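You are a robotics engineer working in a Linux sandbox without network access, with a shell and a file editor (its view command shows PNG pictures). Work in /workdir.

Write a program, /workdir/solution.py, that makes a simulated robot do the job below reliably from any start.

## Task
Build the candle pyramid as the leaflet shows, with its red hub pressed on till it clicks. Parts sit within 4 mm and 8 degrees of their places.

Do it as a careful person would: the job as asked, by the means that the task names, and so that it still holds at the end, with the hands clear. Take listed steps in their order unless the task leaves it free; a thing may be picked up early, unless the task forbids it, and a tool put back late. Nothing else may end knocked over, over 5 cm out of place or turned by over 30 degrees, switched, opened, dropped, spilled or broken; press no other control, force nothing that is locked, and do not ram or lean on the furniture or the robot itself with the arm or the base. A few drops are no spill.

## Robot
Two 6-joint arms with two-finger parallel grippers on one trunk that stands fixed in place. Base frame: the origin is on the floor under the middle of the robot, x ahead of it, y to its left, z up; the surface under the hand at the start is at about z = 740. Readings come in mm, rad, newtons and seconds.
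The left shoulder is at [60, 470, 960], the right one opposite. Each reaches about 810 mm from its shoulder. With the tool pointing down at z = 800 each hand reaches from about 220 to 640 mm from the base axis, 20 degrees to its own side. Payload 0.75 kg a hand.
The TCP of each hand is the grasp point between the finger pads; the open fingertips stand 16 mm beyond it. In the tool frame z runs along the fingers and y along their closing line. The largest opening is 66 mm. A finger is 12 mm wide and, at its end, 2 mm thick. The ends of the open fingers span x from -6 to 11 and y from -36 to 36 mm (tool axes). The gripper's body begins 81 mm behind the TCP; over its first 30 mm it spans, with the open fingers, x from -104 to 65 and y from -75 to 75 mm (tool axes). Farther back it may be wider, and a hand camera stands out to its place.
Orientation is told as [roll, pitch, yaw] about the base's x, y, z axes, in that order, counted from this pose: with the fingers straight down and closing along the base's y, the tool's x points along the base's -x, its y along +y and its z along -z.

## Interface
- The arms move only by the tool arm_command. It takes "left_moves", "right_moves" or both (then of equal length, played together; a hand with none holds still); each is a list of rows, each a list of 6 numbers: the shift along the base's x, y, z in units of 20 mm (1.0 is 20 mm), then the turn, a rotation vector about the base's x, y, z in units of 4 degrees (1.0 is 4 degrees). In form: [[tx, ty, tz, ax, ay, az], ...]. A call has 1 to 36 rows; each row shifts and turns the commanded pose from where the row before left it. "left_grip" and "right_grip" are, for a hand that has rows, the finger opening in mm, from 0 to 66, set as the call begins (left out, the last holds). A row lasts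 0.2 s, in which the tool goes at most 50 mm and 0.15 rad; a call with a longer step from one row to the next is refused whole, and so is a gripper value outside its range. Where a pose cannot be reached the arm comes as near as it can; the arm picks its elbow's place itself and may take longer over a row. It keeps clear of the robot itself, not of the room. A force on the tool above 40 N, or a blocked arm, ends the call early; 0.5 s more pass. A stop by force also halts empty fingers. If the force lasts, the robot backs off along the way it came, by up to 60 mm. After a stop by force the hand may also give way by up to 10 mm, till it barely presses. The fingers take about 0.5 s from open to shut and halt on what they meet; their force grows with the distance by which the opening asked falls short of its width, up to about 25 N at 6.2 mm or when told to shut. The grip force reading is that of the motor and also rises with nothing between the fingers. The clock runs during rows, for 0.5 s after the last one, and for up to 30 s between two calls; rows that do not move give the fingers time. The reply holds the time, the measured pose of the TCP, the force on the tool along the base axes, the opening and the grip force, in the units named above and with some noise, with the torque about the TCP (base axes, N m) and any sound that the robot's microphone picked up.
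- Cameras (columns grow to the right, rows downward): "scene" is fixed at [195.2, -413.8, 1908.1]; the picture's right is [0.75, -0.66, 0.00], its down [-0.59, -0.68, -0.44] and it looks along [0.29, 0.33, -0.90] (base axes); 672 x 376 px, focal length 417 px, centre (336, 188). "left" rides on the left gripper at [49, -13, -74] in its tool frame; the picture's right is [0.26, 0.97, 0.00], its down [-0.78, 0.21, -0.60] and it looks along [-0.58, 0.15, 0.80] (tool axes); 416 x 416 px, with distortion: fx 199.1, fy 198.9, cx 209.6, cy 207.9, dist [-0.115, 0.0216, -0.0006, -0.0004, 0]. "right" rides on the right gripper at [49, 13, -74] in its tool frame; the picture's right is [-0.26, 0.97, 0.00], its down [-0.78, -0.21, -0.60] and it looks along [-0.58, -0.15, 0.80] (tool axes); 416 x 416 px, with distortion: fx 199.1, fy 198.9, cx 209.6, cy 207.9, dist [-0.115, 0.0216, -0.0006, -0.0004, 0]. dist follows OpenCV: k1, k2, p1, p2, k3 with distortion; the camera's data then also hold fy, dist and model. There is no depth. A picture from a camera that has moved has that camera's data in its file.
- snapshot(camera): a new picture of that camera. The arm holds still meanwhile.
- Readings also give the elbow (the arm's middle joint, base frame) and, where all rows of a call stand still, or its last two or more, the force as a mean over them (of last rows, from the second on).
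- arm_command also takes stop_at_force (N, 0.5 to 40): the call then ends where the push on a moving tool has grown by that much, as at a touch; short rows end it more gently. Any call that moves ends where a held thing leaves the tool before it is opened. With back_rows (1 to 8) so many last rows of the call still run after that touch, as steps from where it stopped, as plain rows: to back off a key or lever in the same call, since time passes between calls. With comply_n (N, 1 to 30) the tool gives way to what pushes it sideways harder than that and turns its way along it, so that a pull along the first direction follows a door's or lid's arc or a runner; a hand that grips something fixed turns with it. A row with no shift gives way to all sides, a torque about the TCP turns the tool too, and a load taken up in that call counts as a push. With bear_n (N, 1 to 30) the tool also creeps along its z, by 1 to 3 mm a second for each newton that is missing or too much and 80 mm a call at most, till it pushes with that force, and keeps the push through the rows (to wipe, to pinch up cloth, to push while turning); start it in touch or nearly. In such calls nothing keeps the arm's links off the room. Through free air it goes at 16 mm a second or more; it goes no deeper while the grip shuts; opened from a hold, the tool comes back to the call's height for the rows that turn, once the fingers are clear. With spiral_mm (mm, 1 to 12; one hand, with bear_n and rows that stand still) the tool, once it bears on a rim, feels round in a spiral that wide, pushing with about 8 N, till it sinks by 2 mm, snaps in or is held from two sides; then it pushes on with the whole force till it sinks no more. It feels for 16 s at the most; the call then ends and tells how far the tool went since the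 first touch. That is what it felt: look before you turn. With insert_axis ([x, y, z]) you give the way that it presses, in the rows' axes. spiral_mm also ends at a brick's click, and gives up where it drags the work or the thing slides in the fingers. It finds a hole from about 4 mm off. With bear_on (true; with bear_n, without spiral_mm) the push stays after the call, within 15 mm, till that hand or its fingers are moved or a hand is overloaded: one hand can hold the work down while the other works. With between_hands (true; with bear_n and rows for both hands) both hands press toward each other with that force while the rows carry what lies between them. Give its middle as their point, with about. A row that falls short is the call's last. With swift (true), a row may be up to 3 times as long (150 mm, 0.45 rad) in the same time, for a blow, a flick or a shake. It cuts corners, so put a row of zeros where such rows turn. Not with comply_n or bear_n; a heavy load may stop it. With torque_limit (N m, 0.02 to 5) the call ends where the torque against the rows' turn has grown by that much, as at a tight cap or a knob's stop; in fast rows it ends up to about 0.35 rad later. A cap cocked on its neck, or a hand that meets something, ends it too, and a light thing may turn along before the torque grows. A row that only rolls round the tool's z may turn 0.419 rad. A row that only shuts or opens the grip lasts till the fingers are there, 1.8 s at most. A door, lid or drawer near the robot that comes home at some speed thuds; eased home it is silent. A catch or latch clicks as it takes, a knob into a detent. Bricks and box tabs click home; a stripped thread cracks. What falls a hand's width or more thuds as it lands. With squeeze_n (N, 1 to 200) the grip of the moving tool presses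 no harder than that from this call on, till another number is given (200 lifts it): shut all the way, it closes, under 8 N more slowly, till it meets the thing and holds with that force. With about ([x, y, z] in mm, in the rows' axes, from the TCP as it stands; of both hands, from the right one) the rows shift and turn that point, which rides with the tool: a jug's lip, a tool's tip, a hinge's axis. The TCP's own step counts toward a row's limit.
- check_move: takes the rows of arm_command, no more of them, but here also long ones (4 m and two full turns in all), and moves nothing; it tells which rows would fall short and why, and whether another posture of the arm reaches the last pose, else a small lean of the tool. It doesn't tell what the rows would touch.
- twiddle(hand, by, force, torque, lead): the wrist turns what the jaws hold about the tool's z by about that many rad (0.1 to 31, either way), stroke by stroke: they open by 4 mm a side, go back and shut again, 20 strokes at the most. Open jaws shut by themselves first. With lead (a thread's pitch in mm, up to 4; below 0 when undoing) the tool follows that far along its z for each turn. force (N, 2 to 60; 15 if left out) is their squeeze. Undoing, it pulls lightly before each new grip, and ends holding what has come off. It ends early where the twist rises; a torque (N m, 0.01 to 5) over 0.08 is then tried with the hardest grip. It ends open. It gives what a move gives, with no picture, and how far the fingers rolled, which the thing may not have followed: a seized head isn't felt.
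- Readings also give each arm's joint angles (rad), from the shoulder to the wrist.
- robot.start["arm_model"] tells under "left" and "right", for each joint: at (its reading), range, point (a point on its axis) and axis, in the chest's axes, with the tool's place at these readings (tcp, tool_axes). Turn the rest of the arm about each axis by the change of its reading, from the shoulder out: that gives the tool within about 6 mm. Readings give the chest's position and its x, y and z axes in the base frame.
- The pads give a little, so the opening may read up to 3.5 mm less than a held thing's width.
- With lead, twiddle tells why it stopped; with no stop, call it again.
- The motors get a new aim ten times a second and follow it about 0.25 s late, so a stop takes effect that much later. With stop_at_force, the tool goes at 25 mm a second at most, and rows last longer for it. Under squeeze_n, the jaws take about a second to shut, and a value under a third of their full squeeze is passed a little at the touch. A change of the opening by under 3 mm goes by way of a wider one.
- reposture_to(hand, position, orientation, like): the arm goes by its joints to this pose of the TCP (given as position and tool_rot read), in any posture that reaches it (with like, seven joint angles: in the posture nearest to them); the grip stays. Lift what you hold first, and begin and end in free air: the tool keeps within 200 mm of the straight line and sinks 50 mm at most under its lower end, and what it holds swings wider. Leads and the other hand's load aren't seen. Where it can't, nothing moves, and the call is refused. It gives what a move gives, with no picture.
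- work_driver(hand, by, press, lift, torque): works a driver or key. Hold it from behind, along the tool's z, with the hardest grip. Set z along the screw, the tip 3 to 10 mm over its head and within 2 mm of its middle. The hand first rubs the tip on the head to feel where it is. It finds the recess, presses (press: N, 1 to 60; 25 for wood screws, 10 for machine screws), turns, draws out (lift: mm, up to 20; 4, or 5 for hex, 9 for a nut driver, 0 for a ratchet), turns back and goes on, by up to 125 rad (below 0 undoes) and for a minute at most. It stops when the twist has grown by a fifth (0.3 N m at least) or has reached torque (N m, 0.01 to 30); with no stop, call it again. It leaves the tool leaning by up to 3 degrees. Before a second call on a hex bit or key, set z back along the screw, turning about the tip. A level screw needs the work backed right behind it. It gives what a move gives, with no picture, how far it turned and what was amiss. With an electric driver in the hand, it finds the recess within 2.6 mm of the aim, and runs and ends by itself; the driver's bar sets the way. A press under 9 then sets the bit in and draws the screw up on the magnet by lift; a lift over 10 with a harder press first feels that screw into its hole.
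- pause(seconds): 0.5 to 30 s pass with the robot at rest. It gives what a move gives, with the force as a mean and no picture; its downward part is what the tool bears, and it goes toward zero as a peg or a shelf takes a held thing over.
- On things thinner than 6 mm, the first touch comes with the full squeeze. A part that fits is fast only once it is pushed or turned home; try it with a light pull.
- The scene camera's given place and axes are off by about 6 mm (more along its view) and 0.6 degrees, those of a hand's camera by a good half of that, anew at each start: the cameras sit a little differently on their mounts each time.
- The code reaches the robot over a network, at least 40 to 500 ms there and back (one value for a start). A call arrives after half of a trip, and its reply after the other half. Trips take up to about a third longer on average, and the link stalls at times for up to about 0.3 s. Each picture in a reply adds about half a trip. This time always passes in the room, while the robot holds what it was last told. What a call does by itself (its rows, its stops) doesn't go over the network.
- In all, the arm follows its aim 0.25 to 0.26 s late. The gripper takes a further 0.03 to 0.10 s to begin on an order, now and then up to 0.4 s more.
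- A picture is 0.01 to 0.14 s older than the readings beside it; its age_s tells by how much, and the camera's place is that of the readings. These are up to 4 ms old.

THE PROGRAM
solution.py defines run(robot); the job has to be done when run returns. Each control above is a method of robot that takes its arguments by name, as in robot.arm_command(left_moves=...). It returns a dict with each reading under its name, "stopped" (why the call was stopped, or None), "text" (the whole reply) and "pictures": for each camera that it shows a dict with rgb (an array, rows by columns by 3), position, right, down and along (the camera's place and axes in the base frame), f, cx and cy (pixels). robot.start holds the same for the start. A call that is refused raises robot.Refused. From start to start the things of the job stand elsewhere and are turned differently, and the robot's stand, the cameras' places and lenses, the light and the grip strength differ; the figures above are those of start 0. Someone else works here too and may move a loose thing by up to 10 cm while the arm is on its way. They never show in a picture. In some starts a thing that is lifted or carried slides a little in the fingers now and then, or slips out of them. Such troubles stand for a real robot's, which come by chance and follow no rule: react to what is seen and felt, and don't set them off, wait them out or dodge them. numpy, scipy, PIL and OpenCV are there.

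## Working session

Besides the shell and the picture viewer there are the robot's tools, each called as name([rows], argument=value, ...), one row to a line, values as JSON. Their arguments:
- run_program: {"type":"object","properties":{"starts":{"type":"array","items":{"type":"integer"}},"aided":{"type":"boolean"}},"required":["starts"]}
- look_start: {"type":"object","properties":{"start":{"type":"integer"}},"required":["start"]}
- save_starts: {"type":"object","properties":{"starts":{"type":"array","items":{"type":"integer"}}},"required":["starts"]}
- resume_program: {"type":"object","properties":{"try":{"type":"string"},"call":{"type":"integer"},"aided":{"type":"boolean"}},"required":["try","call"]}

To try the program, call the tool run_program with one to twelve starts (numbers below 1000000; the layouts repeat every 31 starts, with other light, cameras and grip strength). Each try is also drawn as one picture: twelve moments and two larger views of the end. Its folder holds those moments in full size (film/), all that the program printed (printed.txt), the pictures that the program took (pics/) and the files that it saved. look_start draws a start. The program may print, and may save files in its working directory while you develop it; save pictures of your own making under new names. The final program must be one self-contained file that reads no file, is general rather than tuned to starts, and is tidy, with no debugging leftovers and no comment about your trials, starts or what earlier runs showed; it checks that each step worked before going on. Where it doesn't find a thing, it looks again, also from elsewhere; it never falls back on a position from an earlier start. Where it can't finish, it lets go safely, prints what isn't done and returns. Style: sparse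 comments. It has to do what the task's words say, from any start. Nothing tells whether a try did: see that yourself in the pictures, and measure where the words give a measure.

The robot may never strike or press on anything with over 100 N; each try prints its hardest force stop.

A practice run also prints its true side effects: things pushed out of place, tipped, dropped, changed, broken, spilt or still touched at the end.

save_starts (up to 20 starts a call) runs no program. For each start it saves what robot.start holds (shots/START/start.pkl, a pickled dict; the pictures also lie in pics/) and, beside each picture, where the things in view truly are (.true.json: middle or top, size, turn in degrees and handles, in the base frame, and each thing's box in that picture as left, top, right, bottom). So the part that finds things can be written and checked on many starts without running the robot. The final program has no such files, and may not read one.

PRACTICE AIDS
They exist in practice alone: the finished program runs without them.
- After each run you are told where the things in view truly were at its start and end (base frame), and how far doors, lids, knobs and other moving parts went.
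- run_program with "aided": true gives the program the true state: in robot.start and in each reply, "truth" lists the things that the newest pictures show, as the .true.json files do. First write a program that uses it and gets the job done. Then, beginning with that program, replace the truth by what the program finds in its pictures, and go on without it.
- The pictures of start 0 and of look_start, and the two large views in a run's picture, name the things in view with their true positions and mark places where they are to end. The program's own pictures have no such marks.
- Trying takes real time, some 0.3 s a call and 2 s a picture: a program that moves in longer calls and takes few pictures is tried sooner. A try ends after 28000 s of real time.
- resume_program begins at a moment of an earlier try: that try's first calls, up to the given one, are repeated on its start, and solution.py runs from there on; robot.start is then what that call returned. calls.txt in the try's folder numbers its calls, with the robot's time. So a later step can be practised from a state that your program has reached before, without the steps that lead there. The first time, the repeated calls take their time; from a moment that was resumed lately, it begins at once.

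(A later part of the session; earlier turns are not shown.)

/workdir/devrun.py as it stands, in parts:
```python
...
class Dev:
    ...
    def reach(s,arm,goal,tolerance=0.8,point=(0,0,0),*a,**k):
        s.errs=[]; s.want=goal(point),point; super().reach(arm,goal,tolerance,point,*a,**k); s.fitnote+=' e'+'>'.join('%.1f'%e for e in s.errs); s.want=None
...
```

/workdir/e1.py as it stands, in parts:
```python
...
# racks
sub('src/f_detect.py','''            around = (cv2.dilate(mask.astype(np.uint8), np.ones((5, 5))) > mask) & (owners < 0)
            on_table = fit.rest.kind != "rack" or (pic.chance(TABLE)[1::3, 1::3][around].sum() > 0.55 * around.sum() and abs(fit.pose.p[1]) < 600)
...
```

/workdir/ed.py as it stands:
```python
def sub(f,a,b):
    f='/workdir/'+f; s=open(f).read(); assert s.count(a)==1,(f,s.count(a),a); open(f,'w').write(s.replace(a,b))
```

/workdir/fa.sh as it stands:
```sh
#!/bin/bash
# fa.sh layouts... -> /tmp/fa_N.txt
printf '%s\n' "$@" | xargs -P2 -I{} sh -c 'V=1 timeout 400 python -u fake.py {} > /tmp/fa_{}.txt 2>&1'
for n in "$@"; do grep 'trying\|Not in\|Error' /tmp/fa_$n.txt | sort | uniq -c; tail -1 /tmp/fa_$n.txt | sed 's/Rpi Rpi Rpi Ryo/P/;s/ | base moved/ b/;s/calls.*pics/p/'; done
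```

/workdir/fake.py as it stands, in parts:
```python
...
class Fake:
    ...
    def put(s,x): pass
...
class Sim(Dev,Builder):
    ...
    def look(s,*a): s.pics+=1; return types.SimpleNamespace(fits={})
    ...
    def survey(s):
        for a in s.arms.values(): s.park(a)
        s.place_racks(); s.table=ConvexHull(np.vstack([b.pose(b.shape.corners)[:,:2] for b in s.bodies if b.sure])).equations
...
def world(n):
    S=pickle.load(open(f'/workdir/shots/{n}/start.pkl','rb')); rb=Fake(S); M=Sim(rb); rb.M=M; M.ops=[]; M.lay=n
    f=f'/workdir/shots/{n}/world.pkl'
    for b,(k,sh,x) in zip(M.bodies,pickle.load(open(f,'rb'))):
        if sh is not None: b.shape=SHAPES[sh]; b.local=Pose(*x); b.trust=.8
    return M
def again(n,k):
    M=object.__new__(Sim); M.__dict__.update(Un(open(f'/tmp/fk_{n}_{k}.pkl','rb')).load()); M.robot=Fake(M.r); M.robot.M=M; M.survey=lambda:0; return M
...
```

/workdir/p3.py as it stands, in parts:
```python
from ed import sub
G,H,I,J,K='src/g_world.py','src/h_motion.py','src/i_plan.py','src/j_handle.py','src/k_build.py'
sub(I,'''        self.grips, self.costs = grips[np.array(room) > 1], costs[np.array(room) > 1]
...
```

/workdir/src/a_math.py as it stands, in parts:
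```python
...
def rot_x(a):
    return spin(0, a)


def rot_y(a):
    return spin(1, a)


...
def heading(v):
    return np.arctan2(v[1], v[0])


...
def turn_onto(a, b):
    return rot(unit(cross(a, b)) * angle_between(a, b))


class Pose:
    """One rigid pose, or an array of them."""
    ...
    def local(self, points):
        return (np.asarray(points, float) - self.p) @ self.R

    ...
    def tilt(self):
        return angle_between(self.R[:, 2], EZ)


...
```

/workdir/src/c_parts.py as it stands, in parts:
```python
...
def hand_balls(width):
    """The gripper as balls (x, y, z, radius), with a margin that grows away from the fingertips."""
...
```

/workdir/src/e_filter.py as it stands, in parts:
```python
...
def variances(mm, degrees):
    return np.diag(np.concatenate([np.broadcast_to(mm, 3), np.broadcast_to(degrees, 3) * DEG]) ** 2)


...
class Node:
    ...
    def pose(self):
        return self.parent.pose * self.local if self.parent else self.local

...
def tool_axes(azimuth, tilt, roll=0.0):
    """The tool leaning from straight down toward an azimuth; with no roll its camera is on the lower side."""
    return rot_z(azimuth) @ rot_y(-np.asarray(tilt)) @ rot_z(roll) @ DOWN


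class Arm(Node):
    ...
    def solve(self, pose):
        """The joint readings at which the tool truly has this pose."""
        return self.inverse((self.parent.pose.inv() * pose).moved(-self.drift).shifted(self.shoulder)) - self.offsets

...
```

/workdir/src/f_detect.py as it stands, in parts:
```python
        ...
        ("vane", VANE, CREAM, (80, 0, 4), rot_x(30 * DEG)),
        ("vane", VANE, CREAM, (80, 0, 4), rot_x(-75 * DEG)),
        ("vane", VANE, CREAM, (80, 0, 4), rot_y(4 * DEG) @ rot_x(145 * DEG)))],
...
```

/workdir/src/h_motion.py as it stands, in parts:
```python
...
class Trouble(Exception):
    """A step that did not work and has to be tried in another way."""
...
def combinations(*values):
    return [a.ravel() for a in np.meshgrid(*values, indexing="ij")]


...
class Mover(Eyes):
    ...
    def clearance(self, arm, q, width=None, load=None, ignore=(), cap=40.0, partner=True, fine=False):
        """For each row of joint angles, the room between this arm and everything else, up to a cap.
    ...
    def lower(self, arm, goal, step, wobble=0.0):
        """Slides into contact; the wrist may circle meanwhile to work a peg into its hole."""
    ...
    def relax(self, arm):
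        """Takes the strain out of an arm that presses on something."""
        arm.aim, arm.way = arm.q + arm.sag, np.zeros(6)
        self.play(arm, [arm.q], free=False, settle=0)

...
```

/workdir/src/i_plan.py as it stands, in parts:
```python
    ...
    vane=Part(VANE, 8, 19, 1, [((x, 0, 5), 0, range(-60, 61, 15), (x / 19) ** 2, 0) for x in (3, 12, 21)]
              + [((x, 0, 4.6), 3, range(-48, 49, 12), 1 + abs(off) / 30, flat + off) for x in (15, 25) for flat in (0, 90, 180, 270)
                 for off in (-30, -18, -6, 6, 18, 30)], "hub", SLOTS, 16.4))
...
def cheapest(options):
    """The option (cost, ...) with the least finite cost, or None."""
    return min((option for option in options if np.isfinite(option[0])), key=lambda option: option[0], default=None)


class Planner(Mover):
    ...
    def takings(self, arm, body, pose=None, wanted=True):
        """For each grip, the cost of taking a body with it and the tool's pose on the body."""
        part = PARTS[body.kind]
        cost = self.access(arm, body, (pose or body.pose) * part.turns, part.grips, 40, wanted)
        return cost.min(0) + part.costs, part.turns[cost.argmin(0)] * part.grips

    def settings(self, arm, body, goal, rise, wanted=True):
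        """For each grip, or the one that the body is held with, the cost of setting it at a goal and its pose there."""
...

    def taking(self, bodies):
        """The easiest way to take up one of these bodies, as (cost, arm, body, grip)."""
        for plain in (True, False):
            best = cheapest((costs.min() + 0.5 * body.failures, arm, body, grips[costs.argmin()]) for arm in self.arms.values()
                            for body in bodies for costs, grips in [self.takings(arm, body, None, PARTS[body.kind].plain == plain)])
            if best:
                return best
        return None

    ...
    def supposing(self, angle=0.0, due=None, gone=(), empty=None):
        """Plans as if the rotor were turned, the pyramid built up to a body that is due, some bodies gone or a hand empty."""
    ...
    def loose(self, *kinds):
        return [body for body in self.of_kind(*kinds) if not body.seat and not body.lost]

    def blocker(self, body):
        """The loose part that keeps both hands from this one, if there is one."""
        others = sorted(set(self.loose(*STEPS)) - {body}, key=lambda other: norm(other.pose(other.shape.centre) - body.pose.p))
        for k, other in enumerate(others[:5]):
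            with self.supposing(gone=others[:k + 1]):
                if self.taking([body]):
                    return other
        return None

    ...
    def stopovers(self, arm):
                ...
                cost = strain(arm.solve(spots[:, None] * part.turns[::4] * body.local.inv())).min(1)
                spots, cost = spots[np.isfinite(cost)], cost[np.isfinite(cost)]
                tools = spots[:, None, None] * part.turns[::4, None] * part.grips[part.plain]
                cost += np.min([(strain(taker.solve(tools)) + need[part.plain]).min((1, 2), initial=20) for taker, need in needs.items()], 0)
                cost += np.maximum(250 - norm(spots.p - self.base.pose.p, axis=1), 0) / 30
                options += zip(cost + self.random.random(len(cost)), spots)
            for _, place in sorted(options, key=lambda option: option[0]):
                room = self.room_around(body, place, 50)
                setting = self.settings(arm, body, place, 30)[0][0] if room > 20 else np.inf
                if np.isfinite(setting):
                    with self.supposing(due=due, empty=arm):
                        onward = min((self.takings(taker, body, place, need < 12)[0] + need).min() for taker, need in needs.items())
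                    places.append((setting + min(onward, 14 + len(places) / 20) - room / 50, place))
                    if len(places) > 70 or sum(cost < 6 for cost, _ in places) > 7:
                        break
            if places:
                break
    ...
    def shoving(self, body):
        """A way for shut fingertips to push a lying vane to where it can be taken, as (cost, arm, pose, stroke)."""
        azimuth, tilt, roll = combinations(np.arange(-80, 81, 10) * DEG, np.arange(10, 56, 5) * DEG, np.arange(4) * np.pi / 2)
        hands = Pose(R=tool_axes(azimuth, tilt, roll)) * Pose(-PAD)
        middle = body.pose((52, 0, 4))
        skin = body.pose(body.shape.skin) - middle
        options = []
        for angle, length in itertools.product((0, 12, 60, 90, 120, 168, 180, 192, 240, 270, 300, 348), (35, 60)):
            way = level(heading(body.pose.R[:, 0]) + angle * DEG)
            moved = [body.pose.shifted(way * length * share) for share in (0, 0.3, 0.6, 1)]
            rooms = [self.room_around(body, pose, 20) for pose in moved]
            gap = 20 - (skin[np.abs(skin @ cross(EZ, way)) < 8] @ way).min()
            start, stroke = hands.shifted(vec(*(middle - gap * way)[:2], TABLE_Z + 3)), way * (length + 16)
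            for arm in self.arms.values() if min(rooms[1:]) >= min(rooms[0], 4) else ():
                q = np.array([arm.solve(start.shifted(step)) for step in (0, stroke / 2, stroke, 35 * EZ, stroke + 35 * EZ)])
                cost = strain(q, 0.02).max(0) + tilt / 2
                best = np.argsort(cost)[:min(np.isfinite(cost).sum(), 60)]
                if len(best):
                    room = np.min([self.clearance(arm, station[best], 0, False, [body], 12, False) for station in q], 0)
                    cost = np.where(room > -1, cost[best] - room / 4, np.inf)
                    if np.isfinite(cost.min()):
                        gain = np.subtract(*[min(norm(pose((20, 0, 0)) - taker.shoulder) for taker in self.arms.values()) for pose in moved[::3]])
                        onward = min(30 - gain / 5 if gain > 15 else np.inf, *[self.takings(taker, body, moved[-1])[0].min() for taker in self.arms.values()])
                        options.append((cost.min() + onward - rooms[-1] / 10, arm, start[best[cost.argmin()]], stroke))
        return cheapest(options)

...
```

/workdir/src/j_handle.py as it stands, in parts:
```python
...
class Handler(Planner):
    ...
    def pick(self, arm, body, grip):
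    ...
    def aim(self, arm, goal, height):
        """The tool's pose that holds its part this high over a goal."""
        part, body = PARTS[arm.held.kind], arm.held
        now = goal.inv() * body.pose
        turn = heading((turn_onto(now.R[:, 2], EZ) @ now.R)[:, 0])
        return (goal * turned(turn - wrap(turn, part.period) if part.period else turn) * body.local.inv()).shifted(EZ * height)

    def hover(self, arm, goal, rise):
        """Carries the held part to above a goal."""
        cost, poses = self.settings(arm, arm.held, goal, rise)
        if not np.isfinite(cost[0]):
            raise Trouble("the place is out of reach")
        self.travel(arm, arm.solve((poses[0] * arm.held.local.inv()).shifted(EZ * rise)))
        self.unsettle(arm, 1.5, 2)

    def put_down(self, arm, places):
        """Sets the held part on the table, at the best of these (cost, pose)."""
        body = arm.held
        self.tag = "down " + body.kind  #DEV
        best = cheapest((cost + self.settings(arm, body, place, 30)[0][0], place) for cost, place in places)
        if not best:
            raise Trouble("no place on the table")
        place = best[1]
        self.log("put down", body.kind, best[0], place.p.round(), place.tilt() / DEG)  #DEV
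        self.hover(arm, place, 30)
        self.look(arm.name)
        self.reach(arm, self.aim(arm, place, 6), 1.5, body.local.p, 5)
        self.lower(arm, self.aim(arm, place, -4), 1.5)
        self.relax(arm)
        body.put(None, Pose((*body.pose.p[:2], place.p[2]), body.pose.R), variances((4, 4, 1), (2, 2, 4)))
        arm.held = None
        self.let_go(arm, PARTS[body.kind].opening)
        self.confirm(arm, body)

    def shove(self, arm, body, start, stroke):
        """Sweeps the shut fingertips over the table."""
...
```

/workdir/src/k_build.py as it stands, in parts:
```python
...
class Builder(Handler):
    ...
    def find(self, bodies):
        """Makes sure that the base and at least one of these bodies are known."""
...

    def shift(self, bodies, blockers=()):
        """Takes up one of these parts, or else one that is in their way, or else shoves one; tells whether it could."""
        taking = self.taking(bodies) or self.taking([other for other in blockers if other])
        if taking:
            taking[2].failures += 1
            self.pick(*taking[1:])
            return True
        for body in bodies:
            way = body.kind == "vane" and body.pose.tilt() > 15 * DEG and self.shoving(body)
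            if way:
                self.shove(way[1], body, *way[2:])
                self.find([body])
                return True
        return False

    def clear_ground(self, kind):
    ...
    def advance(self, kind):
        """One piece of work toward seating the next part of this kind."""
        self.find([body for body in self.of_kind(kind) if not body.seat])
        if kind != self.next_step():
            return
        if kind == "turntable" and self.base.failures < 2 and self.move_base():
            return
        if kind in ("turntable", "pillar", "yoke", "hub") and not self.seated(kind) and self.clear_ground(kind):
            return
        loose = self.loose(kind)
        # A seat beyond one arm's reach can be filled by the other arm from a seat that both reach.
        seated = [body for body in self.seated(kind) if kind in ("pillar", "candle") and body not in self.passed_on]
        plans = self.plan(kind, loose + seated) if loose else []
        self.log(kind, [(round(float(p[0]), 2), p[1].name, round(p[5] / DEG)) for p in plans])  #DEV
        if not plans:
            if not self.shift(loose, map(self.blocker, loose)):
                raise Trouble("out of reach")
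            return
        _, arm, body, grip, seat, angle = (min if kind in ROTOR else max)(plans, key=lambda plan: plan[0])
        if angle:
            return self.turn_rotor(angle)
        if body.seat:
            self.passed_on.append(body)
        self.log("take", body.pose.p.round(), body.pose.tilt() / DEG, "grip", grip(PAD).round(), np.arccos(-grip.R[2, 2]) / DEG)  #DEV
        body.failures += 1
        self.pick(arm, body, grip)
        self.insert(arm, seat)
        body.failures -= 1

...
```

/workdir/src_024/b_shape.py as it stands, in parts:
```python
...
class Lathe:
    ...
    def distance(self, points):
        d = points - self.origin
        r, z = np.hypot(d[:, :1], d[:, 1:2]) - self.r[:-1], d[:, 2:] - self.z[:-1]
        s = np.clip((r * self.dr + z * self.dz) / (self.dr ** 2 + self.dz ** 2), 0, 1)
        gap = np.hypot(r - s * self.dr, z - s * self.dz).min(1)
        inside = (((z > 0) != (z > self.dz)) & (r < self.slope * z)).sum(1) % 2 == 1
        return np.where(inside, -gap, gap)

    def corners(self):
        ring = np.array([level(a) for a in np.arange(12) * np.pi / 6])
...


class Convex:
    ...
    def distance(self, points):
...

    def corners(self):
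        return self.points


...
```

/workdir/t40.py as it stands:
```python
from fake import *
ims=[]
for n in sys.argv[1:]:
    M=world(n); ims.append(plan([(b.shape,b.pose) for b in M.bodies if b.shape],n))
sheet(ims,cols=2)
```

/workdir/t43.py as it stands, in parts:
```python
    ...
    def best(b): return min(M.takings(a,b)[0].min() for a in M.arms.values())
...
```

```bash
cd /workdir && python t40.py 10 29 11 8; ls /tmp/fk_10_* /tmp/fk_29_* /tmp/fk_11_* | tr '\n' ' '; nproc
```

```text
/tmp/fk_10_0.pkl /tmp/fk_10_10.pkl /tmp/fk_10_11.pkl /tmp/fk_10_12.pkl /tmp/fk_10_13.pkl /tmp/fk_10_14.pkl /tmp/fk_10_15.pkl /tmp/fk_10_16.pkl /tmp/fk_10_17.pkl /tmp/fk_10_18.pkl /tmp/fk_10_19.pkl /tmp/fk_10_2.pkl /tmp/fk_10_20.pkl /tmp/fk_10_21.pkl /tmp/fk_10_22.pkl /tmp/fk_10_23.pkl /tmp/fk_10_24.pkl /tmp/fk_10_25.pkl /tmp/fk_10_26.pkl /tmp/fk_10_27.pkl /tmp/fk_10_28.pkl /tmp/fk_10_29.pkl /tmp/fk_10_3.pkl /tmp/fk_10_30.pkl /tmp/fk_10_31.pkl /tmp/fk_10_32.pkl /tmp/fk_10_33.pkl /tmp/fk_10_34.pkl /tmp/fk_10_35.pkl /tmp/fk_10_36.pkl /tmp/fk_10_37.pkl /tmp/fk_10_38.pkl /tmp/fk_10_4.pkl /tmp/fk_10_5.pkl /tmp/fk_10_6.pkl /tmp/fk_10_7.pkl /tmp/fk_10_8.pkl /tmp/fk_10_9.pkl /tmp/fk_11_0.pkl /tmp/fk_11_1.pkl /tmp/fk_11_10.pkl /tmp/fk_11_11.pkl /tmp/fk_11_12.pkl /tmp/fk_11_13.pkl /tmp/fk_11_14.pkl /tmp/fk_11_15.pkl /tmp/fk_11_16.pkl /tmp/fk_11_17.pkl /tmp/fk_11_18.pkl /tmp/fk_11_19.pkl /tmp/fk_11_2.pkl /tmp/fk_11_20.pkl /tmp/fk_11_21.pkl /tmp/fk_11_22.pkl /tmp/fk_11_23.pkl /tmp/fk_11_24.pkl /tmp/fk_11_25.pkl /tmp/fk_11_26.pkl /tmp/fk_11_27.pkl /tmp/fk_11_28.pkl /tmp/fk_11_29.pkl /tmp/fk_11_3.pkl /tmp/fk_11_30.pkl /tmp/fk_11_31.pkl /tmp/fk_11_32.pkl /tmp/fk_11_4.pkl /tmp/fk_11_5.pkl /tmp/fk_11_6.pkl /tmp/fk_11_7.pkl /tmp/fk_11_8.pkl /tmp/fk_11_9.pkl /tmp/fk_29_0.pkl /tmp/fk_29_1.pkl /tmp/fk_29_10.pkl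 /tmp/fk_29_11.pkl /tmp/fk_29_12.pkl /tmp/fk_29_13.pkl /tmp/fk_29_14.pkl /tmp/fk_29_15.pkl /tmp/fk_29_16.pkl /tmp/fk_29_17.pkl /tmp/fk_29_18.pkl /tmp/fk_29_19.pkl /tmp/fk_29_2.pkl /tmp/fk_29_20.pkl /tmp/fk_29_21.pkl /tmp/fk_29_22.pkl /tmp/fk_29_23.pkl /tmp/fk_29_24.pkl /tmp/fk_29_25.pkl /tmp/fk_29_26.pkl /tmp/fk_29_27.pkl /tmp/fk_29_28.pkl /tmp/fk_29_29.pkl /tmp/fk_29_3.pkl /tmp/fk_29_30.pkl /tmp/fk_29_31.pkl /tmp/fk_29_32.pkl /tmp/fk_29_33.pkl /tmp/fk_29_34.pkl /tmp/fk_29_35.pkl /tmp/fk_29_36.pkl /tmp/fk_29_37.pkl /tmp/fk_29_38.pkl /tmp/fk_29_39.pkl /tmp/fk_29_4.pkl /tmp/fk_29_40.pkl /tmp/fk_29_41.pkl /tmp/fk_29_42.pkl /tmp/fk_29_43.pkl /tmp/fk_29_44.pkl /tmp/fk_29_45.pkl /tmp/fk_29_46.pkl /tmp/fk_29_47.pkl /tmp/fk_29_48.pkl /tmp/fk_29_49.pkl /tmp/fk_29_5.pkl /tmp/fk_29_50.pkl /tmp/fk_29_51.pkl /tmp/fk_29_52.pkl /tmp/fk_29_53.pkl /tmp/fk_29_54.pkl /tmp/fk_29_55.pkl /tmp/fk_29_56.pkl /tmp/fk_29_6.pkl /tmp/fk_29_7.pkl /tmp/fk_29_8.pkl /tmp/fk_29_9.pkl 2
```

View /workdir/v/a.png

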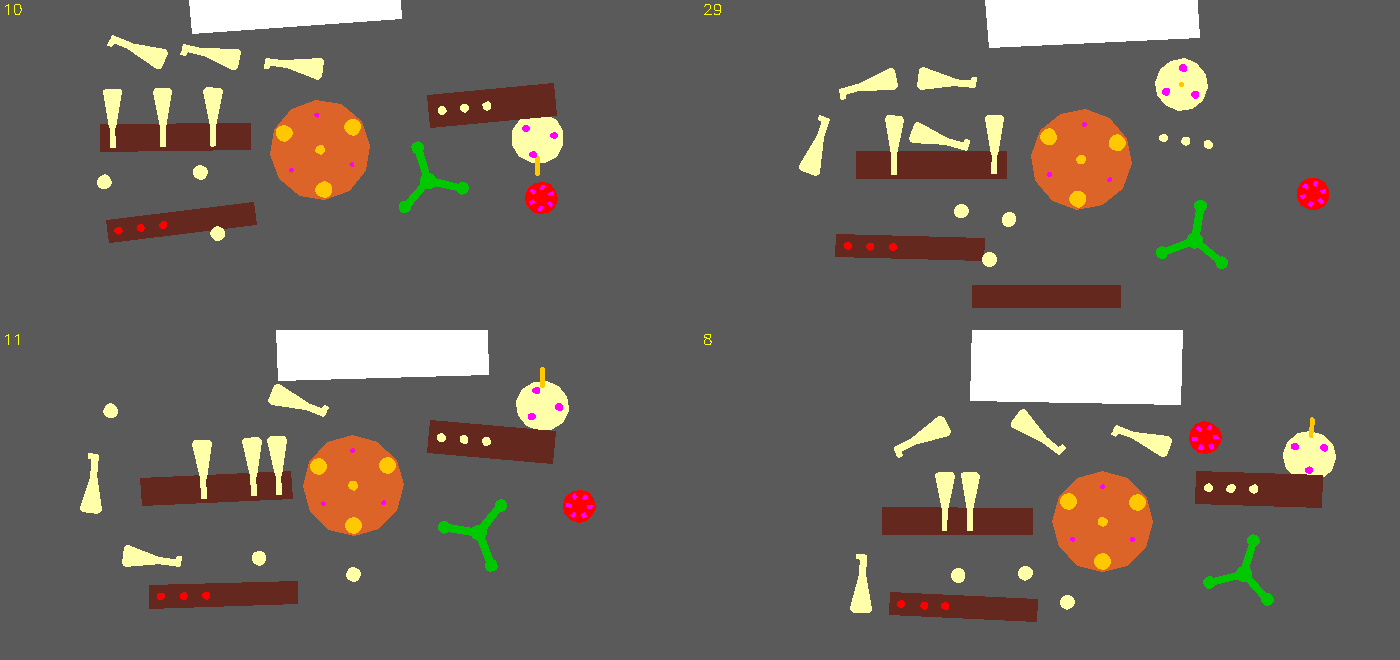

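```bash
cd /workdir && cat > t50.py <<'E'
from fake import *
for n,k in ((10,19),(10,20)):
    M=again(n,k); print(M.ops)
    for b in M.loose('vane'):
        print(b.pose.p.round(), b.pose.tilt()/DEG, heading(b.pose.R[:,0])/DEG, (b.pose.R[2]).round(2))
        for a in M.arms.values():
            c,g=M.takings(a,b); ok=np.flatnonzero(np.isfinite(c))
            print(a.name,len(ok),PARTS['vane'].plain[ok].sum(),[(round(c[i],1),g[i].R[:,1].round(2).tolist(),g[i].R[:,2].round(2).tolist(),int(g[i](PAD)[0])) for i in ok[np.argsort(c[ok])][:4]])
    for a in M.arms.values():
        if a.held: print('held',a.name,a.held.local.inv().R.round(2))
E
python t50.py
```

```text
['Lba', 'down', 'Rtu', 'Ltr', 'Ltr', 'T-20', 'Ltr', 'Rpi', 'Rpi', 'Rpi', 'Ryo', 'Lca', 'Rca', 'Lca', 'Lca', 'Rhu', 'Lva', 'Lva', 'Lva']
[702. 280. 755.] 36.728231358840056 -102.98413890201134 [-0.16 -0.58  0.8 ]
left 29 0 [(np.float64(2.3), [0.0, 0.31, 0.95], [0.41, 0.87, -0.28], 16), (np.float64(2.4), [0.0, 0.31, 0.95], [0.41, 0.87, -0.28], 26), (np.float64(2.6), [0.0, 0.31, 0.95], [0.21, 0.93, -0.3], 15), (np.float64(2.6), [0.0, 0.31, 0.95], [0.21, 0.93, -0.3], 25)]
right 0 0 []
[720. 425. 755.] 38.05549426520256 -112.91061819987799 [-0.16 -0.6   0.79]
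left 46 0 [(np.float64(2.4), [0.0, 0.31, 0.95], [0.21, 0.93, -0.3], 25), (np.float64(2.4), [0.0, 0.31, 0.95], [0.21, 0.93, -0.3], 15), (np.float64(2.5), [-0.0, -0.1, -0.99], [0.21, 0.97, -0.1], 15), (np.float64(2.6), [-0.0, -0.1, -0.99], [0.21, 0.97, -0.1], 25)]
right 0 0 []
[675. 115. 756.] 34.851910622665685 -98.33139135389294 [-0.16 -0.55  0.82]
left 0 0 []
right 0 0 []
['Lba', 'down', 'Rtu', 'Ltr', 'Ltr', 'T-20', 'Ltr', 'Rpi', 'Rpi', 'Rpi', 'Ryo', 'Lca', 'Rca', 'Lca', 'Lca', 'Rhu', 'Lva', 'Lva', 'Lva', 'Lva']
[702. 280. 794.] 54.2756425636239 -102.98474612863492 [-0.16 -0.8   0.58]
left 76 0 [(np.float64(1.8), [0.0, -0.1, 0.99], [0.59, 0.8, 0.08], 26), (np.float64(1.8), [0.0, -0.1, 0.99], [0.59, 0.8, 0.08], 16), (np.float64(1.9), [0.0, -0.1, 0.99], [0.41, 0.91, 0.1], 16), (np.float64(1.9), [0.0, -0.1, 0.99], [0.41, 0.91, 0.1], 26)]
right 0 0 []
[720. 425. 755.] 38.05549426520256 -112.91061819987799 [-0.16 -0.6   0.79]
left 46 0 [(np.float64(2.4), [0.0, 0.31, 0.95], [0.21, 0.93, -0.3], 25), (np.float64(2.4), [0.0, 0.31, 0.95], [0.21, 0.93, -0.3], 15), (np.float64(2.5), [-0.0, -0.1, -0.99], [0.21, 0.97, -0.1], 15), (np.float64(2.6), [-0.0, -0.1, -0.99], [0.21, 0.97, -0.1], 25)]
right 0 0 []
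[675. 115. 756.] 34.851910622665685 -98.33139135389294 [-0.16 -0.55  0.82]
left 0 0 []
right 0 0 []
held left [[-0.91 -0.    0.41]
 [ 0.41 -0.    0.91]
 [ 0.    1.   -0.  ]]
```

```bash
cd /workdir && cat > t51.py <<'E'
from fake import *
# height of the centre of mass against roll (pitch relaxed)
g=np.random.default_rng(0).uniform((-6,-20,-17),(111,20,20),(400000,3)); ins=VANE.distance(g,np.full(len(g),9.))<0; com=g[ins].mean(0); print(com)
for r in range(-110,60,5):
    h=[( (com@R[2])-(VANE.corners@R[2]).min(),p) for p in np.arange(-20,21,.5) for R in [rot_y(p*DEG)@rot_x(r*DEG)]]
    print(r,np.round(min(h),2),end=' | ')
print()
M=again(10,20); a=M.arms['left']; b=a.held
rest=[r for r in RESTS if r.kind=='vane'][0]
for roll in (0,-6,-12):
  for lift in (0,3,6):
    pose=Pose((0,0,TABLE_Z+lift))*rest.pose*Pose((0,0,4.6),rot_x(roll*DEG))*Pose((0,0,-4.6))
    tool=pose*b.local.inv()
    out=[]
    for w in (19,14,8):
        B=hand_balls(w); z=tool(B[:,:3])[:,2]-B[:,3]-TABLE_Z; out.append(z.min().round(1))
    print(roll,lift,out)
E
python t51.py
```

```text
[49.81 -0.    3.62]
-110 [13.65 -8.  ] | -105 [13.27 -8.  ] | -100 [12.88 -8.  ] | -95 [12.04 -7.5 ] | -90 [11.51 -7.5 ] | -85 [10.86 -6.5 ] | -80 [11.09 -5.  ] | -75 [11.33 -3.5 ] | -70 [11.4 -1.5] | -65 [11.19  0.  ] | -60 [11.34  2.  ] | -55 [11.1  3.5] | -50 [10.99  5.5 ] | -45 [10.76  7.  ] | -40 [10.6  8.5] | -35 [10.35  9.5 ] | -30 [11.48  9.  ] | -25 [12.47  8.5 ] | -20 [13.31  8.  ] | -15 [14.16  7.5 ] | -10 [14.96  6.5 ] | -5 [15.76  5.5 ] | 0 [16.4  4.5] | 5 [17.06  4.  ] | 10 [17.82  3.  ] | 15 [18.19  2.5 ] | 20 [18.63  1.5 ] | 25 [18.83  1.  ] | 30 [18.81  0.  ] | 35 [18.92 -0.5 ] | 40 [18.64 -1.5 ] | 45 [18.4 -2. ] | 50 [17.94 -3.  ] | 55 [17.26 -3.5 ] | 
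0 0 [np.float64(1.6), np.float64(1.6), np.float64(1.6)]
0 3 [np.float64(4.6), np.float64(4.6), np.float64(4.6)]
0 6 [np.float64(7.6), np.float64(7.6), np.float64(7.6)]
-6 0 [np.float64(5.0), np.float64(6.9), np.float64(9.1)]
-6 3 [np.float64(8.0), np.float64(9.9), np.float64(12.1)]
-6 6 [np.float64(11.0), np.float64(12.9), np.float64(15.1)]
-12 0 [np.float64(5.7), np.float64(7.4), np.float64(9.4)]
-12 3 [np.float64(8.7), np.float64(10.4), np.float64(12.4)]
-12 6 [np.float64(11.7), np.float64(13.4), np.float64(15.4)]
```

```bash
cd /workdir && cat src/e_filter.py
```

```text
# ---------------------------------------------------------------- what is known

def variances(mm, degrees):
    return np.diag(np.concatenate([np.broadcast_to(mm, 3), np.broadcast_to(degrees, 3) * DEG]) ** 2)


class Filter:
    """The joint covariance of all nodes."""

    def __init__(self):
        self.nodes, self.cov = [], np.zeros((0, 0))

    def add(self, node, cov):
        n = len(self.cov)
        self.cov = np.pad(self.cov, (0, len(cov)))
        self.cov[n:, n:] = cov
        self.nodes.append(node)
        return slice(n, len(self.cov))

    def relative(self, camera, node):
        return node.slopes() - lever(node.pose.p - camera.pose.p) @ camera.slopes()

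    def spread(self, camera, node):
        slopes = self.relative(camera, node)
        return slopes @ self.cov @ slopes.T

    def update(self, camera, node, fit):
        seen_from, done = camera.pose, np.zeros(len(self.cov))
        ray = fit.pose(node.shape.centre) - seen_from.p
        floor = variances(0.1 + 0.0005 * norm(ray), 0.1)
        floor[:3, :3] += np.outer(ray, ray) * 0.003 ** 2
        to_origin = lever(fit.pose.p - seen_from.p - ray)
        soften = np.linalg.inv(np.eye(6) + fit.weight @ to_origin @ floor @ to_origin.T)
        weight, pull = soften @ fit.weight, soften @ fit.pull
        for _ in range(3):
            back = seen_from * camera.pose.inv()
            slopes = in_axes(back.R) @ self.relative(camera, node)
            gap = (back * node.pose).twist_to(fit.pose) + slopes @ done
            gain = self.cov @ slopes.T @ np.linalg.inv(np.eye(6) + weight @ slopes @ self.cov @ slopes.T)
            change = gain @ (weight @ gap + pull) - done
            done += change
            for other in self.nodes:
                other.correct(change[other.index])
            if np.abs(slopes[3:] @ change).max() < 0.003:
                break
        self.cov -= gain @ weight @ slopes @ self.cov
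        self.cov = (self.cov + self.cov.T) / 2


class Node:
    """Something whose pose relative to its parent is estimated."""

    def __init__(self, known, local, cov, parent=None):
        self.known, self.local, self.parent = known, local, parent
        self.index = known.add(self, cov)

    @property
    def pose(self):
        return self.parent.pose * self.local if self.parent else self.local

    def own_slopes(self):
        return np.eye(6)

    def slopes(self):
        if self.parent:
            R = self.parent.pose.R
            slopes = lever(R @ self.local.p) @ self.parent.slopes()
        else:
            R, slopes = np.eye(3), np.zeros((6, len(self.known.cov)))
        slopes[:, self.index] += in_axes(R) @ self.own_slopes()
        return slopes

    def correct(self, change):
        self.local = self.local.moved(change)

    def loosen(self, cov):
        self.known.cov[self.index, self.index] += cov

    def put(self, parent, local, cov):
        self.parent, self.local = parent, local
        self.known.cov[self.index], self.known.cov[:, self.index] = 0, 0
        self.loosen(cov)


# ---------------------------------------------------------------- the arms

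JOINT_LOW = vec(-3.0, -1.75, 0.45, -2.95, 0.25, -2.95)
JOINT_HIGH = vec(3.0, 1.17, 3.0, 2.95, 2.12, 2.95)
UPPER_ARM, FOREARM, HAND = vec(59.55, 0, 300), 300.0, 199.8
DOWN = np.diag([-1.0, 1, -1])
MOUNTS = {"left": Pose((48.85, -13.1, -73.3), rot(vec(-31.13, -23.98, 72.5) * DEG)),
          "right": Pose((48.2, 12.6, -74.1), rot(vec(-25.68, -33.38, 100.85) * DEG))}


def tool_axes(azimuth, tilt, roll=0.0):
    """The tool leaning from straight down toward an azimuth; with no roll its camera is on the lower side."""
    return rot_z(azimuth) @ rot_y(-np.asarray(tilt)) @ rot_z(roll) @ DOWN


class Arm(Node):
    """The tool's true pose: the read joint angles plus offsets, on a stand of its own, plus a small drift."""
    DRIFT = variances(0.8, 0.15)

    def __init__(self, known, name, reading):
        self.name, self.sign = name, -1 if name == "left" else 1
        self.shoulder = vec(60, -470 * self.sign, 960)
        self.offsets, self.drift = np.zeros(6), np.zeros(6)
        self.q = self.joints_in(reading)
        cov = np.diag(np.concatenate([(vec(1, 1.2, 1.2, 2.5, 2.5, 2.5) * DEG) ** 2, np.diag(self.DRIFT)]))
        super().__init__(known, None, cov, Node(known, Pose(self.shoulder), variances(5, 0.35)))
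        self.camera = Node(known, MOUNTS[name], variances(3, 0.35), self)
        self.held = None
        self.ready = self.inverse(Pose((330, -500 * self.sign, 1080), tool_axes(0.0, 0.2)))
        # The command leads each joint by its sag, and by its friction in the direction of travel.
        self.sag, self.friction = vec(0, -0.004, -0.015, 0, 0, 0), vec(0.005, 0.014, 0.008, 0.002, 0.003, 0.002)
        self.lead_cov = np.tile(np.diag([0.008, 0.002]) ** 2, (3, 1, 1))
        self.aim, self.way = self.q + self.sag, np.zeros(6)
        self.command = Pose(self.read_pose(self.aim).p, DOWN)
        self.read(reading)

    def links(self, q):
        """Joint frames, elbow, wrist and tool, from the shoulder."""
        q = np.moveaxis(q, -1, 0)
        frames = [rot_z(self.sign * q[0])]
        for axis, angle in ((1, q[1]), (1, q[2]), (2, self.sign * q[3]), (1, q[4]), (2, self.sign * q[5])):
            frames.append(frames[-1] @ spin(axis, angle))
        elbow = frames[1] @ UPPER_ARM
        wrist = elbow + frames[2][..., 2] * FOREARM
        return frames, elbow, wrist, Pose(wrist + frames[5][..., 2] * HAND, frames[5])

    def read_pose(self, q):
        return self.links(q)[3].shifted(self.shoulder)

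    def inverse(self, pose):
        x, y, z = np.moveaxis(pose.p - pose.R[..., 2] * HAND - self.shoulder, -1, 0)
        r, upper, kink = np.hypot(x, y), norm(UPPER_ARM), np.arctan2(UPPER_ARM[0], UPPER_ARM[2])
        bend = np.arccos(np.clip((r * r + z * z - upper ** 2 - FOREARM ** 2) / (2 * upper * FOREARM), -1, 1))
        swing = np.arctan2(y, x)
        lean = np.arctan2(r, z) - np.arctan2(FOREARM * np.sin(bend), upper + FOREARM * np.cos(bend)) - kink
        M = (rot_z(swing) @ rot_y(lean + bend + kink)).swapaxes(-1, -2) @ pose.R
        return np.stack([self.sign * swing, lean, bend + kink, self.sign * np.arctan2(M[..., 1, 2], M[..., 0, 2]),
                         np.arccos(np.clip(M[..., 2, 2], -1, 1)), self.sign * np.arctan2(M[..., 2, 1], -M[..., 2, 0])], -1)

    def solve(self, pose):
        """The joint readings at which the tool truly has this pose."""
        return self.inverse((self.parent.pose.inv() * pose).moved(-self.drift).shifted(self.shoulder)) - self.offsets

    def pose_at(self, q):
        return self.parent.pose * self.links(q + self.offsets)[3].moved(self.drift)

    def joints_in(self, reading):
        return np.delete(reading[self.name + "_joint angles"], 2)

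    def read(self, reading):
        q = self.joints_in(reading)
        keep = np.exp(-norm(q - self.q) - 0.05 * (q != self.q).any())
        rows, cov = slice(self.index.start + 6, self.index.stop), self.known.cov
        cov[rows] *= keep
        cov[:, rows] *= keep
        cov[rows, rows] += (1.003 - keep ** 2) * self.DRIFT
        self.q, self.drift = q, self.drift * keep
        self.width, self.force = reading[self.name + "_width"], np.array(reading[self.name + "_wrist_force"])
        self.correct(np.zeros(12))

    def correct(self, change):
        self.offsets, self.drift = self.offsets + change[:6], self.drift + change[6:]
        self.local = self.links(self.q + self.offsets)[3].moved(self.drift)

    def own_slopes(self):
        frames, elbow, wrist, tool = self.links(self.q + self.offsets)
        axes = np.array([R[:, k] * (self.sign if k == 2 else 1) for R, k in zip(frames, (2, 1, 1, 2, 1, 2))])
        pivots = np.array([0 * elbow, 0 * elbow, elbow, wrist, wrist, wrist])
        return np.hstack([np.hstack([np.cross(axes, tool.p - pivots), axes]).T, np.eye(6)])

    @property
    def shape(self):
        return fingers(self.width)

    def solids(self, viewer):
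        """What this arm, its fingers aside, hides from a camera."""
        frames, elbow, _, _ = self.links(self.q + self.offsets)
        solids = [(hand_body(self.width), self.pose)]
        if viewer != self.name:
            solids += [(CAMERA_BODY, self.pose), (UPPER_LINK, self.parent.pose * Pose(R=frames[1])),
                       (LOWER_LINK, self.parent.pose * Pose(elbow, frames[2]))]
        return solids

    def balls(self, q, width, load=None):
        """Centres and radii of balls that cover the arm, the hand and its load (shape, pose in the tool)."""
        _, elbow, wrist, tool = self.links(q + self.offsets)
        hand = hand_balls(width)
        if load:
            skin = load[1](load[0].skin)
            hand = np.vstack([hand, np.hstack([skin, np.ones((len(skin), 1))])])
        upper, fore = np.linspace(0.7, 1, 3)[:, None], np.linspace(0.15, 1, 7)[:, None]
        centres = np.concatenate([elbow[:, None] * upper, elbow[:, None] + (wrist - elbow)[:, None] * fore, tool(hand[:, :3])], 1)
        return self.parent.pose(centres), np.concatenate([[55] * 3, [44] * 7, hand[:, 3]])

    def settled(self):
        """Joint angles that give the read place of the tool, or of the part it holds, at the commanded wrist angles.

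        The robot solves a command's position exactly but its orientation only roughly, so the readings of single
        joints say little about their lag.
        """
        q = self.aim - self.sag - self.way * self.friction
        tip = self.held.local.p if self.held else np.zeros(3)
        slopes = lever(self.local.R @ tip)[:3] @ self.own_slopes()[:, :3]
        for _ in range(2):
            q[:3] += np.linalg.solve(slopes, self.read_pose(self.q)(tip) - self.read_pose(q)(tip))
        return q

    def rows(self, path):
        """Command rows that take the joints along a path of readings."""
        rows, at = [], self.settled()
        for q in path:
            way = np.sign(q - at) * (np.abs(q - at) > 0.0008)
            at = np.where(way != 0, q, at)
            self.aim = np.where(way != 0, q + self.sag + way * self.friction, self.aim)
            self.way = np.where(way != 0, way, self.way)
            twist = self.command.twist_to(self.read_pose(self.aim))
            count = int(max(norm(twist[:3]) / 48, norm(twist[3:]) / 0.145)) + 1
            rows += [twist / count / np.repeat([20, 4 * DEG], 3)] * count
            self.command = self.command.moved(twist)
        return rows

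    def learn_lead(self, before):
        """After a free move: corrects the large joints' sag and friction by where they came to rest."""
        now = self.settled()
        travel = norm((now - before)[1:5])
        for j, cov in enumerate(self.lead_cov):
            cov += np.diag([0.0008 ** 2 + (0.012 * travel) ** 2, 0.0002 ** 2 + (0.002 * travel) ** 2])
            beyond = self.aim[j] - now[j] - self.sag[j]
            moved = (now[j] - before[j]) * self.way[j] > 0.003
            if moved or abs(beyond) > self.friction[j]:
                slope = vec(1, self.way[j] if moved else np.sign(beyond))
                gain = cov @ slope / (slope @ cov @ slope + 0.0015 ** 2)
                change = gain * (beyond - slope[1] * self.friction[j])
                self.sag[j], self.friction[j] = self.sag[j] + change[0], np.clip(self.friction[j] + change[1], 0.001, 0.025)
                cov -= np.outer(gain, slope @ cov)
```

```bash
cd /workdir && cat > t52.py <<'E'
from fake import *
for n in range(31):
    M=world(n); M.survey()
    for b in M.loose('vane'):
        t=M.taking([b])
        with M.supposing(due=b): t2=M.taking([b])
        d=[norm((b.pose((x,0,0))-a.shoulder)[:2]) for x in (10,100) for a in M.arms.values()]
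        if not t or not t2 or t2[0]>4.5: print(n,b.pose.p.round(),'head %d'%(heading(b.pose.R[:,0])/DEG),'tilt %d'%(b.pose.tilt()/DEG),np.round(d),t and round(t[0],1),t2 and round(t2[0],1),'base',M.base.pose.p[:2].round(),flush=True)
E
python t52.py
```

```text
1 [ 364. -110.  756.] head -105 tilt 35 [662. 462. 731. 384.] 1.1 5.5 base [ 501. -100.]
4 [ 631. -102.  755.] head -111 tilt 37 [812. 672. 852. 602.] 3.4 None base [ 470. -198.]
5 [408.  18. 765.] head 0 tilt 2 [576. 605. 636. 662.] 0.6 4.7 base [ 411. -130.]
6 [323.  61. 756.] head -145 tilt 35 [487. 584. 499. 509.] 1.5 4.9 base [468.  41.]
8 [561. -69. 755.] head 51 tilt 36 [734. 652. 728. 739.] 0.7 None base [ 417. -154.]
10 [675. 115. 756.] head -98 tilt 34 [714. 841. 753. 774.] None None base [501.  11.]
11 [477.  93. 764.] head 2 tilt 2 [570. 707. 638. 767.] 0.6 4.6 base [489. -55.]
11 [638.   5. 756.] head 68 tilt 35 [739. 756. 718. 835.] None None base [489. -55.]
12 [ 376. -127.  756.] head -130 tilt 36 [680. 456. 718. 368.] 0.7 5.1 base [ 532. -120.]
16 [572. -53. 755.] head -88 tilt 35 [739. 655. 807. 606.] 3.2 None base [415. -72.]
24 [279. -13. 756.] head -112 tilt 36 [537. 497. 602. 408.] 0.9 5.3 base [420.   6.]
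27 [ 276. -130.  756.] head 98 tilt 36 [628. 410. 541. 481.] 2.1 6.9 base [429. -87.]
29 [510. 121. 756.] head 73 tilt 35 [566. 752. 541. 835.] None None base [ 482. -111.]
```

```bash
cd /workdir && cat > t53.py <<'E'
from fake import *
rg=np.random.default_rng(0)
for n,xy in ((10,(675,115)),(11,(638,5)),(29,(510,121))):
    M=world(n); M.survey(); b=min(M.loose('vane'),key=lambda b:norm(b.pose.p[:2]-xy))
    N=200000
    x=rg.uniform(2,30,N); tilt=rg.uniform(-65,65,N); roll=rg.uniform(-180,180,N); flip=rg.integers(2,size=N); depth=3
    R=rot_x(roll*DEG)@tool_axes(0*tilt,tilt*DEG,flip*np.pi)
    G=Pose(np.stack([x,0*x,4.6+0*x],1)-R@PAD+R[...,2]*depth,R)
    for a in M.arms.values():
        q=a.solve(b.pose*G); m=np.minimum(q-JOINT_LOW,JOINT_HIGH-q); 
        ok=(m[:,[0,3,5]]>0).all(1)&(q[:,1]<1.21)&(q[:,2]>.25)&(q[:,4]<2.15)
        print(n,a.name,ok.sum())
        if ok.any():
            i=np.flatnonzero(ok)[:3000]; room=M.clearance(a,q[i],19,False,[b],12,False,False)
            i=i[room>0]; room=room[room>0]; s=np.minimum(m[i,1]*3,m[i,2]); 
            for k in np.argsort(-np.minimum(s*20,room/3))[:6]: j=i[k]; print('  x %.0f tilt %.0f roll %.0f flip %d room %.1f'%(x[j],tilt[j],roll[j],flip[j],room[k]),q[j])
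E
python t53.py
```

```text
10 left 6681
  x 4 tilt 30 roll 76 flip 0 room 7.8 [ 0.48  1.13  0.87  0.45  0.43 -1.84]
  x 4 tilt 30 roll 76 flip 0 room 7.1 [ 0.48  1.13  0.88  0.49  0.42 -1.88]
  x 2 tilt 27 roll 74 flip 1 room 7.9 [0.48 1.13 0.84 0.32 0.46 1.44]
  x 6 tilt 23 roll 75 flip 1 room 6.8 [0.52 1.13 0.84 0.07 0.43 1.68]
  x 5 tilt 30 roll 77 flip 0 room 6.3 [ 0.48  1.12  0.88  0.48  0.41 -1.87]
  x 10 tilt 26 roll 76 flip 0 room 6.3 [ 0.51  1.13  0.85  0.23  0.41 -1.61]
10 right 0
11 left 2681
  x 2 tilt -6 roll -11 flip 1 room 1.1 [ 0.68  1.21  0.73  0.    0.36 -1.23]
  x 10 tilt -5 roll -10 flip 1 room 1.0 [ 0.67  1.21  0.72 -0.01  0.39 -1.23]
  x 11 tilt -1 roll -12 flip 1 room 0.0 [ 0.7   1.21  0.73 -0.29  0.39 -0.95]
11 right 0
29 left 47365
  x 28 tilt -29 roll 47 flip 1 room 3.4 [ 0.37  1.12  0.87  0.71  1.39 -1.66]
  x 27 tilt -26 roll 46 flip 1 room 2.9 [ 0.39  1.1   0.87  0.66  1.37 -1.64]
  x 25 tilt -16 roll 48 flip 0 room 2.8 [0.44 1.13 0.76 0.48 1.45 1.63]
  x 28 tilt -23 roll 49 flip 0 room 3.9 [0.4  1.15 0.76 0.59 1.46 1.57]
  x 26 tilt -23 roll 45 flip 1 room 2.8 [ 0.4   1.08  0.9   0.62  1.34 -1.63]
  x 29 tilt -16 roll 46 flip 0 room 2.6 [0.43 1.09 0.84 0.48 1.38 1.59]
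29 right 100
```

```bash
cd /workdir && cat > p4.py <<'E'
from ed import sub
sub('src/i_plan.py','for x in (15, 25) for flat','for x in (11, 24) for flat')
sub('src/f_detect.py','("vane", VANE, CREAM, (80, 0, 4), rot_x(-75 * DEG)),','("vane", VANE, CREAM, (80, 0, 4), rot_y(-6 * DEG) @ rot_x(-85 * DEG)),')
sub('src/i_plan.py','''    def taking(self, bodies):''','''    def release(self, arm, place):
        """The cost and the pose of letting go at a place on the table; a vane may be a little rolled, since it sinks back."""
        poses = [place, place * Pose((0, -1, 1), rot_x(-11 * DEG))][:1 + (arm.held.kind == "vane")]
        return min(((self.settings(arm, arm.held, pose, 30)[0][0] + k, pose) for k, pose in enumerate(poses)), key=lambda option: option[0])

    def taking(self, bodies):''')
sub('src/i_plan.py','setting = self.settings(arm, body, place, 30)[0][0] if room > 20 else np.inf','setting = self.release(arm, place)[0] if room > 20 else np.inf')
sub('src/i_plan.py','''                if self.taking([body]):
                    return other''','''                if self.taking([body]) or self.shoving(body):
                    return other''')
sub('src/i_plan.py','''        azimuth, tilt, roll = combinations(np.arange(-80, 81, 10)''','''        if body.kind != "vane" or body.pose.tilt() < 15 * DEG:
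            return None
        azimuth, tilt, roll = combinations(np.arange(-80, 81, 10)''')
sub('src/j_handle.py','''        best = cheapest((cost + self.settings(arm, body, place, 30)[0][0], place) for cost, place in places)
        if not best:
            raise Trouble("no place on the table")
        place = best[1]
''','''        best = cheapest((cost + effort, place, pose) for cost, place in places for effort, pose in [self.release(arm, place)])
        if not best:
            raise Trouble("no place on the table")
        _, place, pose = best
''')
sub('src/j_handle.py','''        self.hover(arm, place, 30)
        self.look(arm.name)
        self.reach(arm, self.aim(arm, place, 6), 1.5, body.local.p, 5)
        self.lower(arm, self.aim(arm, place, -4), 1.5)
        self.relax(arm)
        body.put(None, Pose((*body.pose.p[:2], place.p[2]), body.pose.R), variances((4, 4, 1), (2, 2, 4)))
''','''        self.hover(arm, pose, 30)
        self.look(arm.name)
        self.reach(arm, self.aim(arm, pose, 6), 1.5, body.local.p, 5)
        self.lower(arm, self.aim(arm, pose, -4), 1.5)
        self.relax(arm)
        sinking = turn_onto(body.pose.R[:, 2], place.R[:, 2])
        body.put(None, Pose((*body.pose.p[:2], place.p[2]), sinking @ body.pose.R), variances((4, 4, 1), (2, 2, 4)))
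''')
sub('src/k_build.py','''    def shift(self, bodies, blockers=()):
        """Takes up one of these parts, or else one that is in their way, or else shoves one; tells whether it could."""
        taking = self.taking(bodies) or self.taking([other for other in blockers if other])
        if taking:
            taking[2].failures += 1
            self.pick(*taking[1:])
            return True
        for body in bodies:
            way = body.kind == "vane" and body.pose.tilt() > 15 * DEG and self.shoving(body)
            if way:
                self.shove(way[1], body, *way[2:])
                self.find([body])
                return True
        return False
''','''    def shift(self, bodies):
        """Takes up one of these parts, or else shoves one, or else takes up one that is in their way; tells whether it could."""
        taking = self.taking(bodies)
        for body in () if taking else bodies:
            way = self.shoving(body)
            if way:
                self.shove(way[1], body, *way[2:])
                self.find([body])
                return True
        taking = taking or self.taking([other for other in map(self.blocker, bodies) if other])
        if taking:
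            taking[2].failures += 1
            self.pick(*taking[1:])
        return bool(taking)
''')
sub('src/k_build.py','self.shift(loose, map(self.blocker, loose))','self.shift(loose)')
E
python p4.py && time ./fa.sh 10 29 11 8
```

```text
10 Lba down SHOVEl Lva down Rtu Ltr Ltr T-20 Ltr P Lca Rca Lca Lca Rhu Lva Lva Lva Lva down T-20 Lva Lva down T-60 Lva Lva down T160 T40 Lva b 74 p 313 t 1139 cpu 57
29 Rba down SHOVEl Lva down SHOVEl Rtu Ltr Ltr Rtr P Lca Rca Lca Lca Rhu Lva Lva T-40 Lva Lva down Lva Lva down T-40 Lva Lva down T140 T20 Lva b 121 p 312 t 1172 cpu 66
11 Lva down SHOVEl Rva down Rtu Rtr Ltr T80 Ltr P Lca Rca Lca Lca Rhu Lva Rva Lva T-60 Lva Lva down T-60 Lva T-140 Lva b 0 p 299 t 1123 cpu 52
8 Rba down Rva down Rtu Ltr Ltr Rtr P Lca Rca Lca Rhu Rva Lva Lva T-60 Lva Lva down Rva Rva b 44 p 278 t 1040 cpu 48
real	1m59.795s
user	3m46.787s
sys	0m2.709s
```

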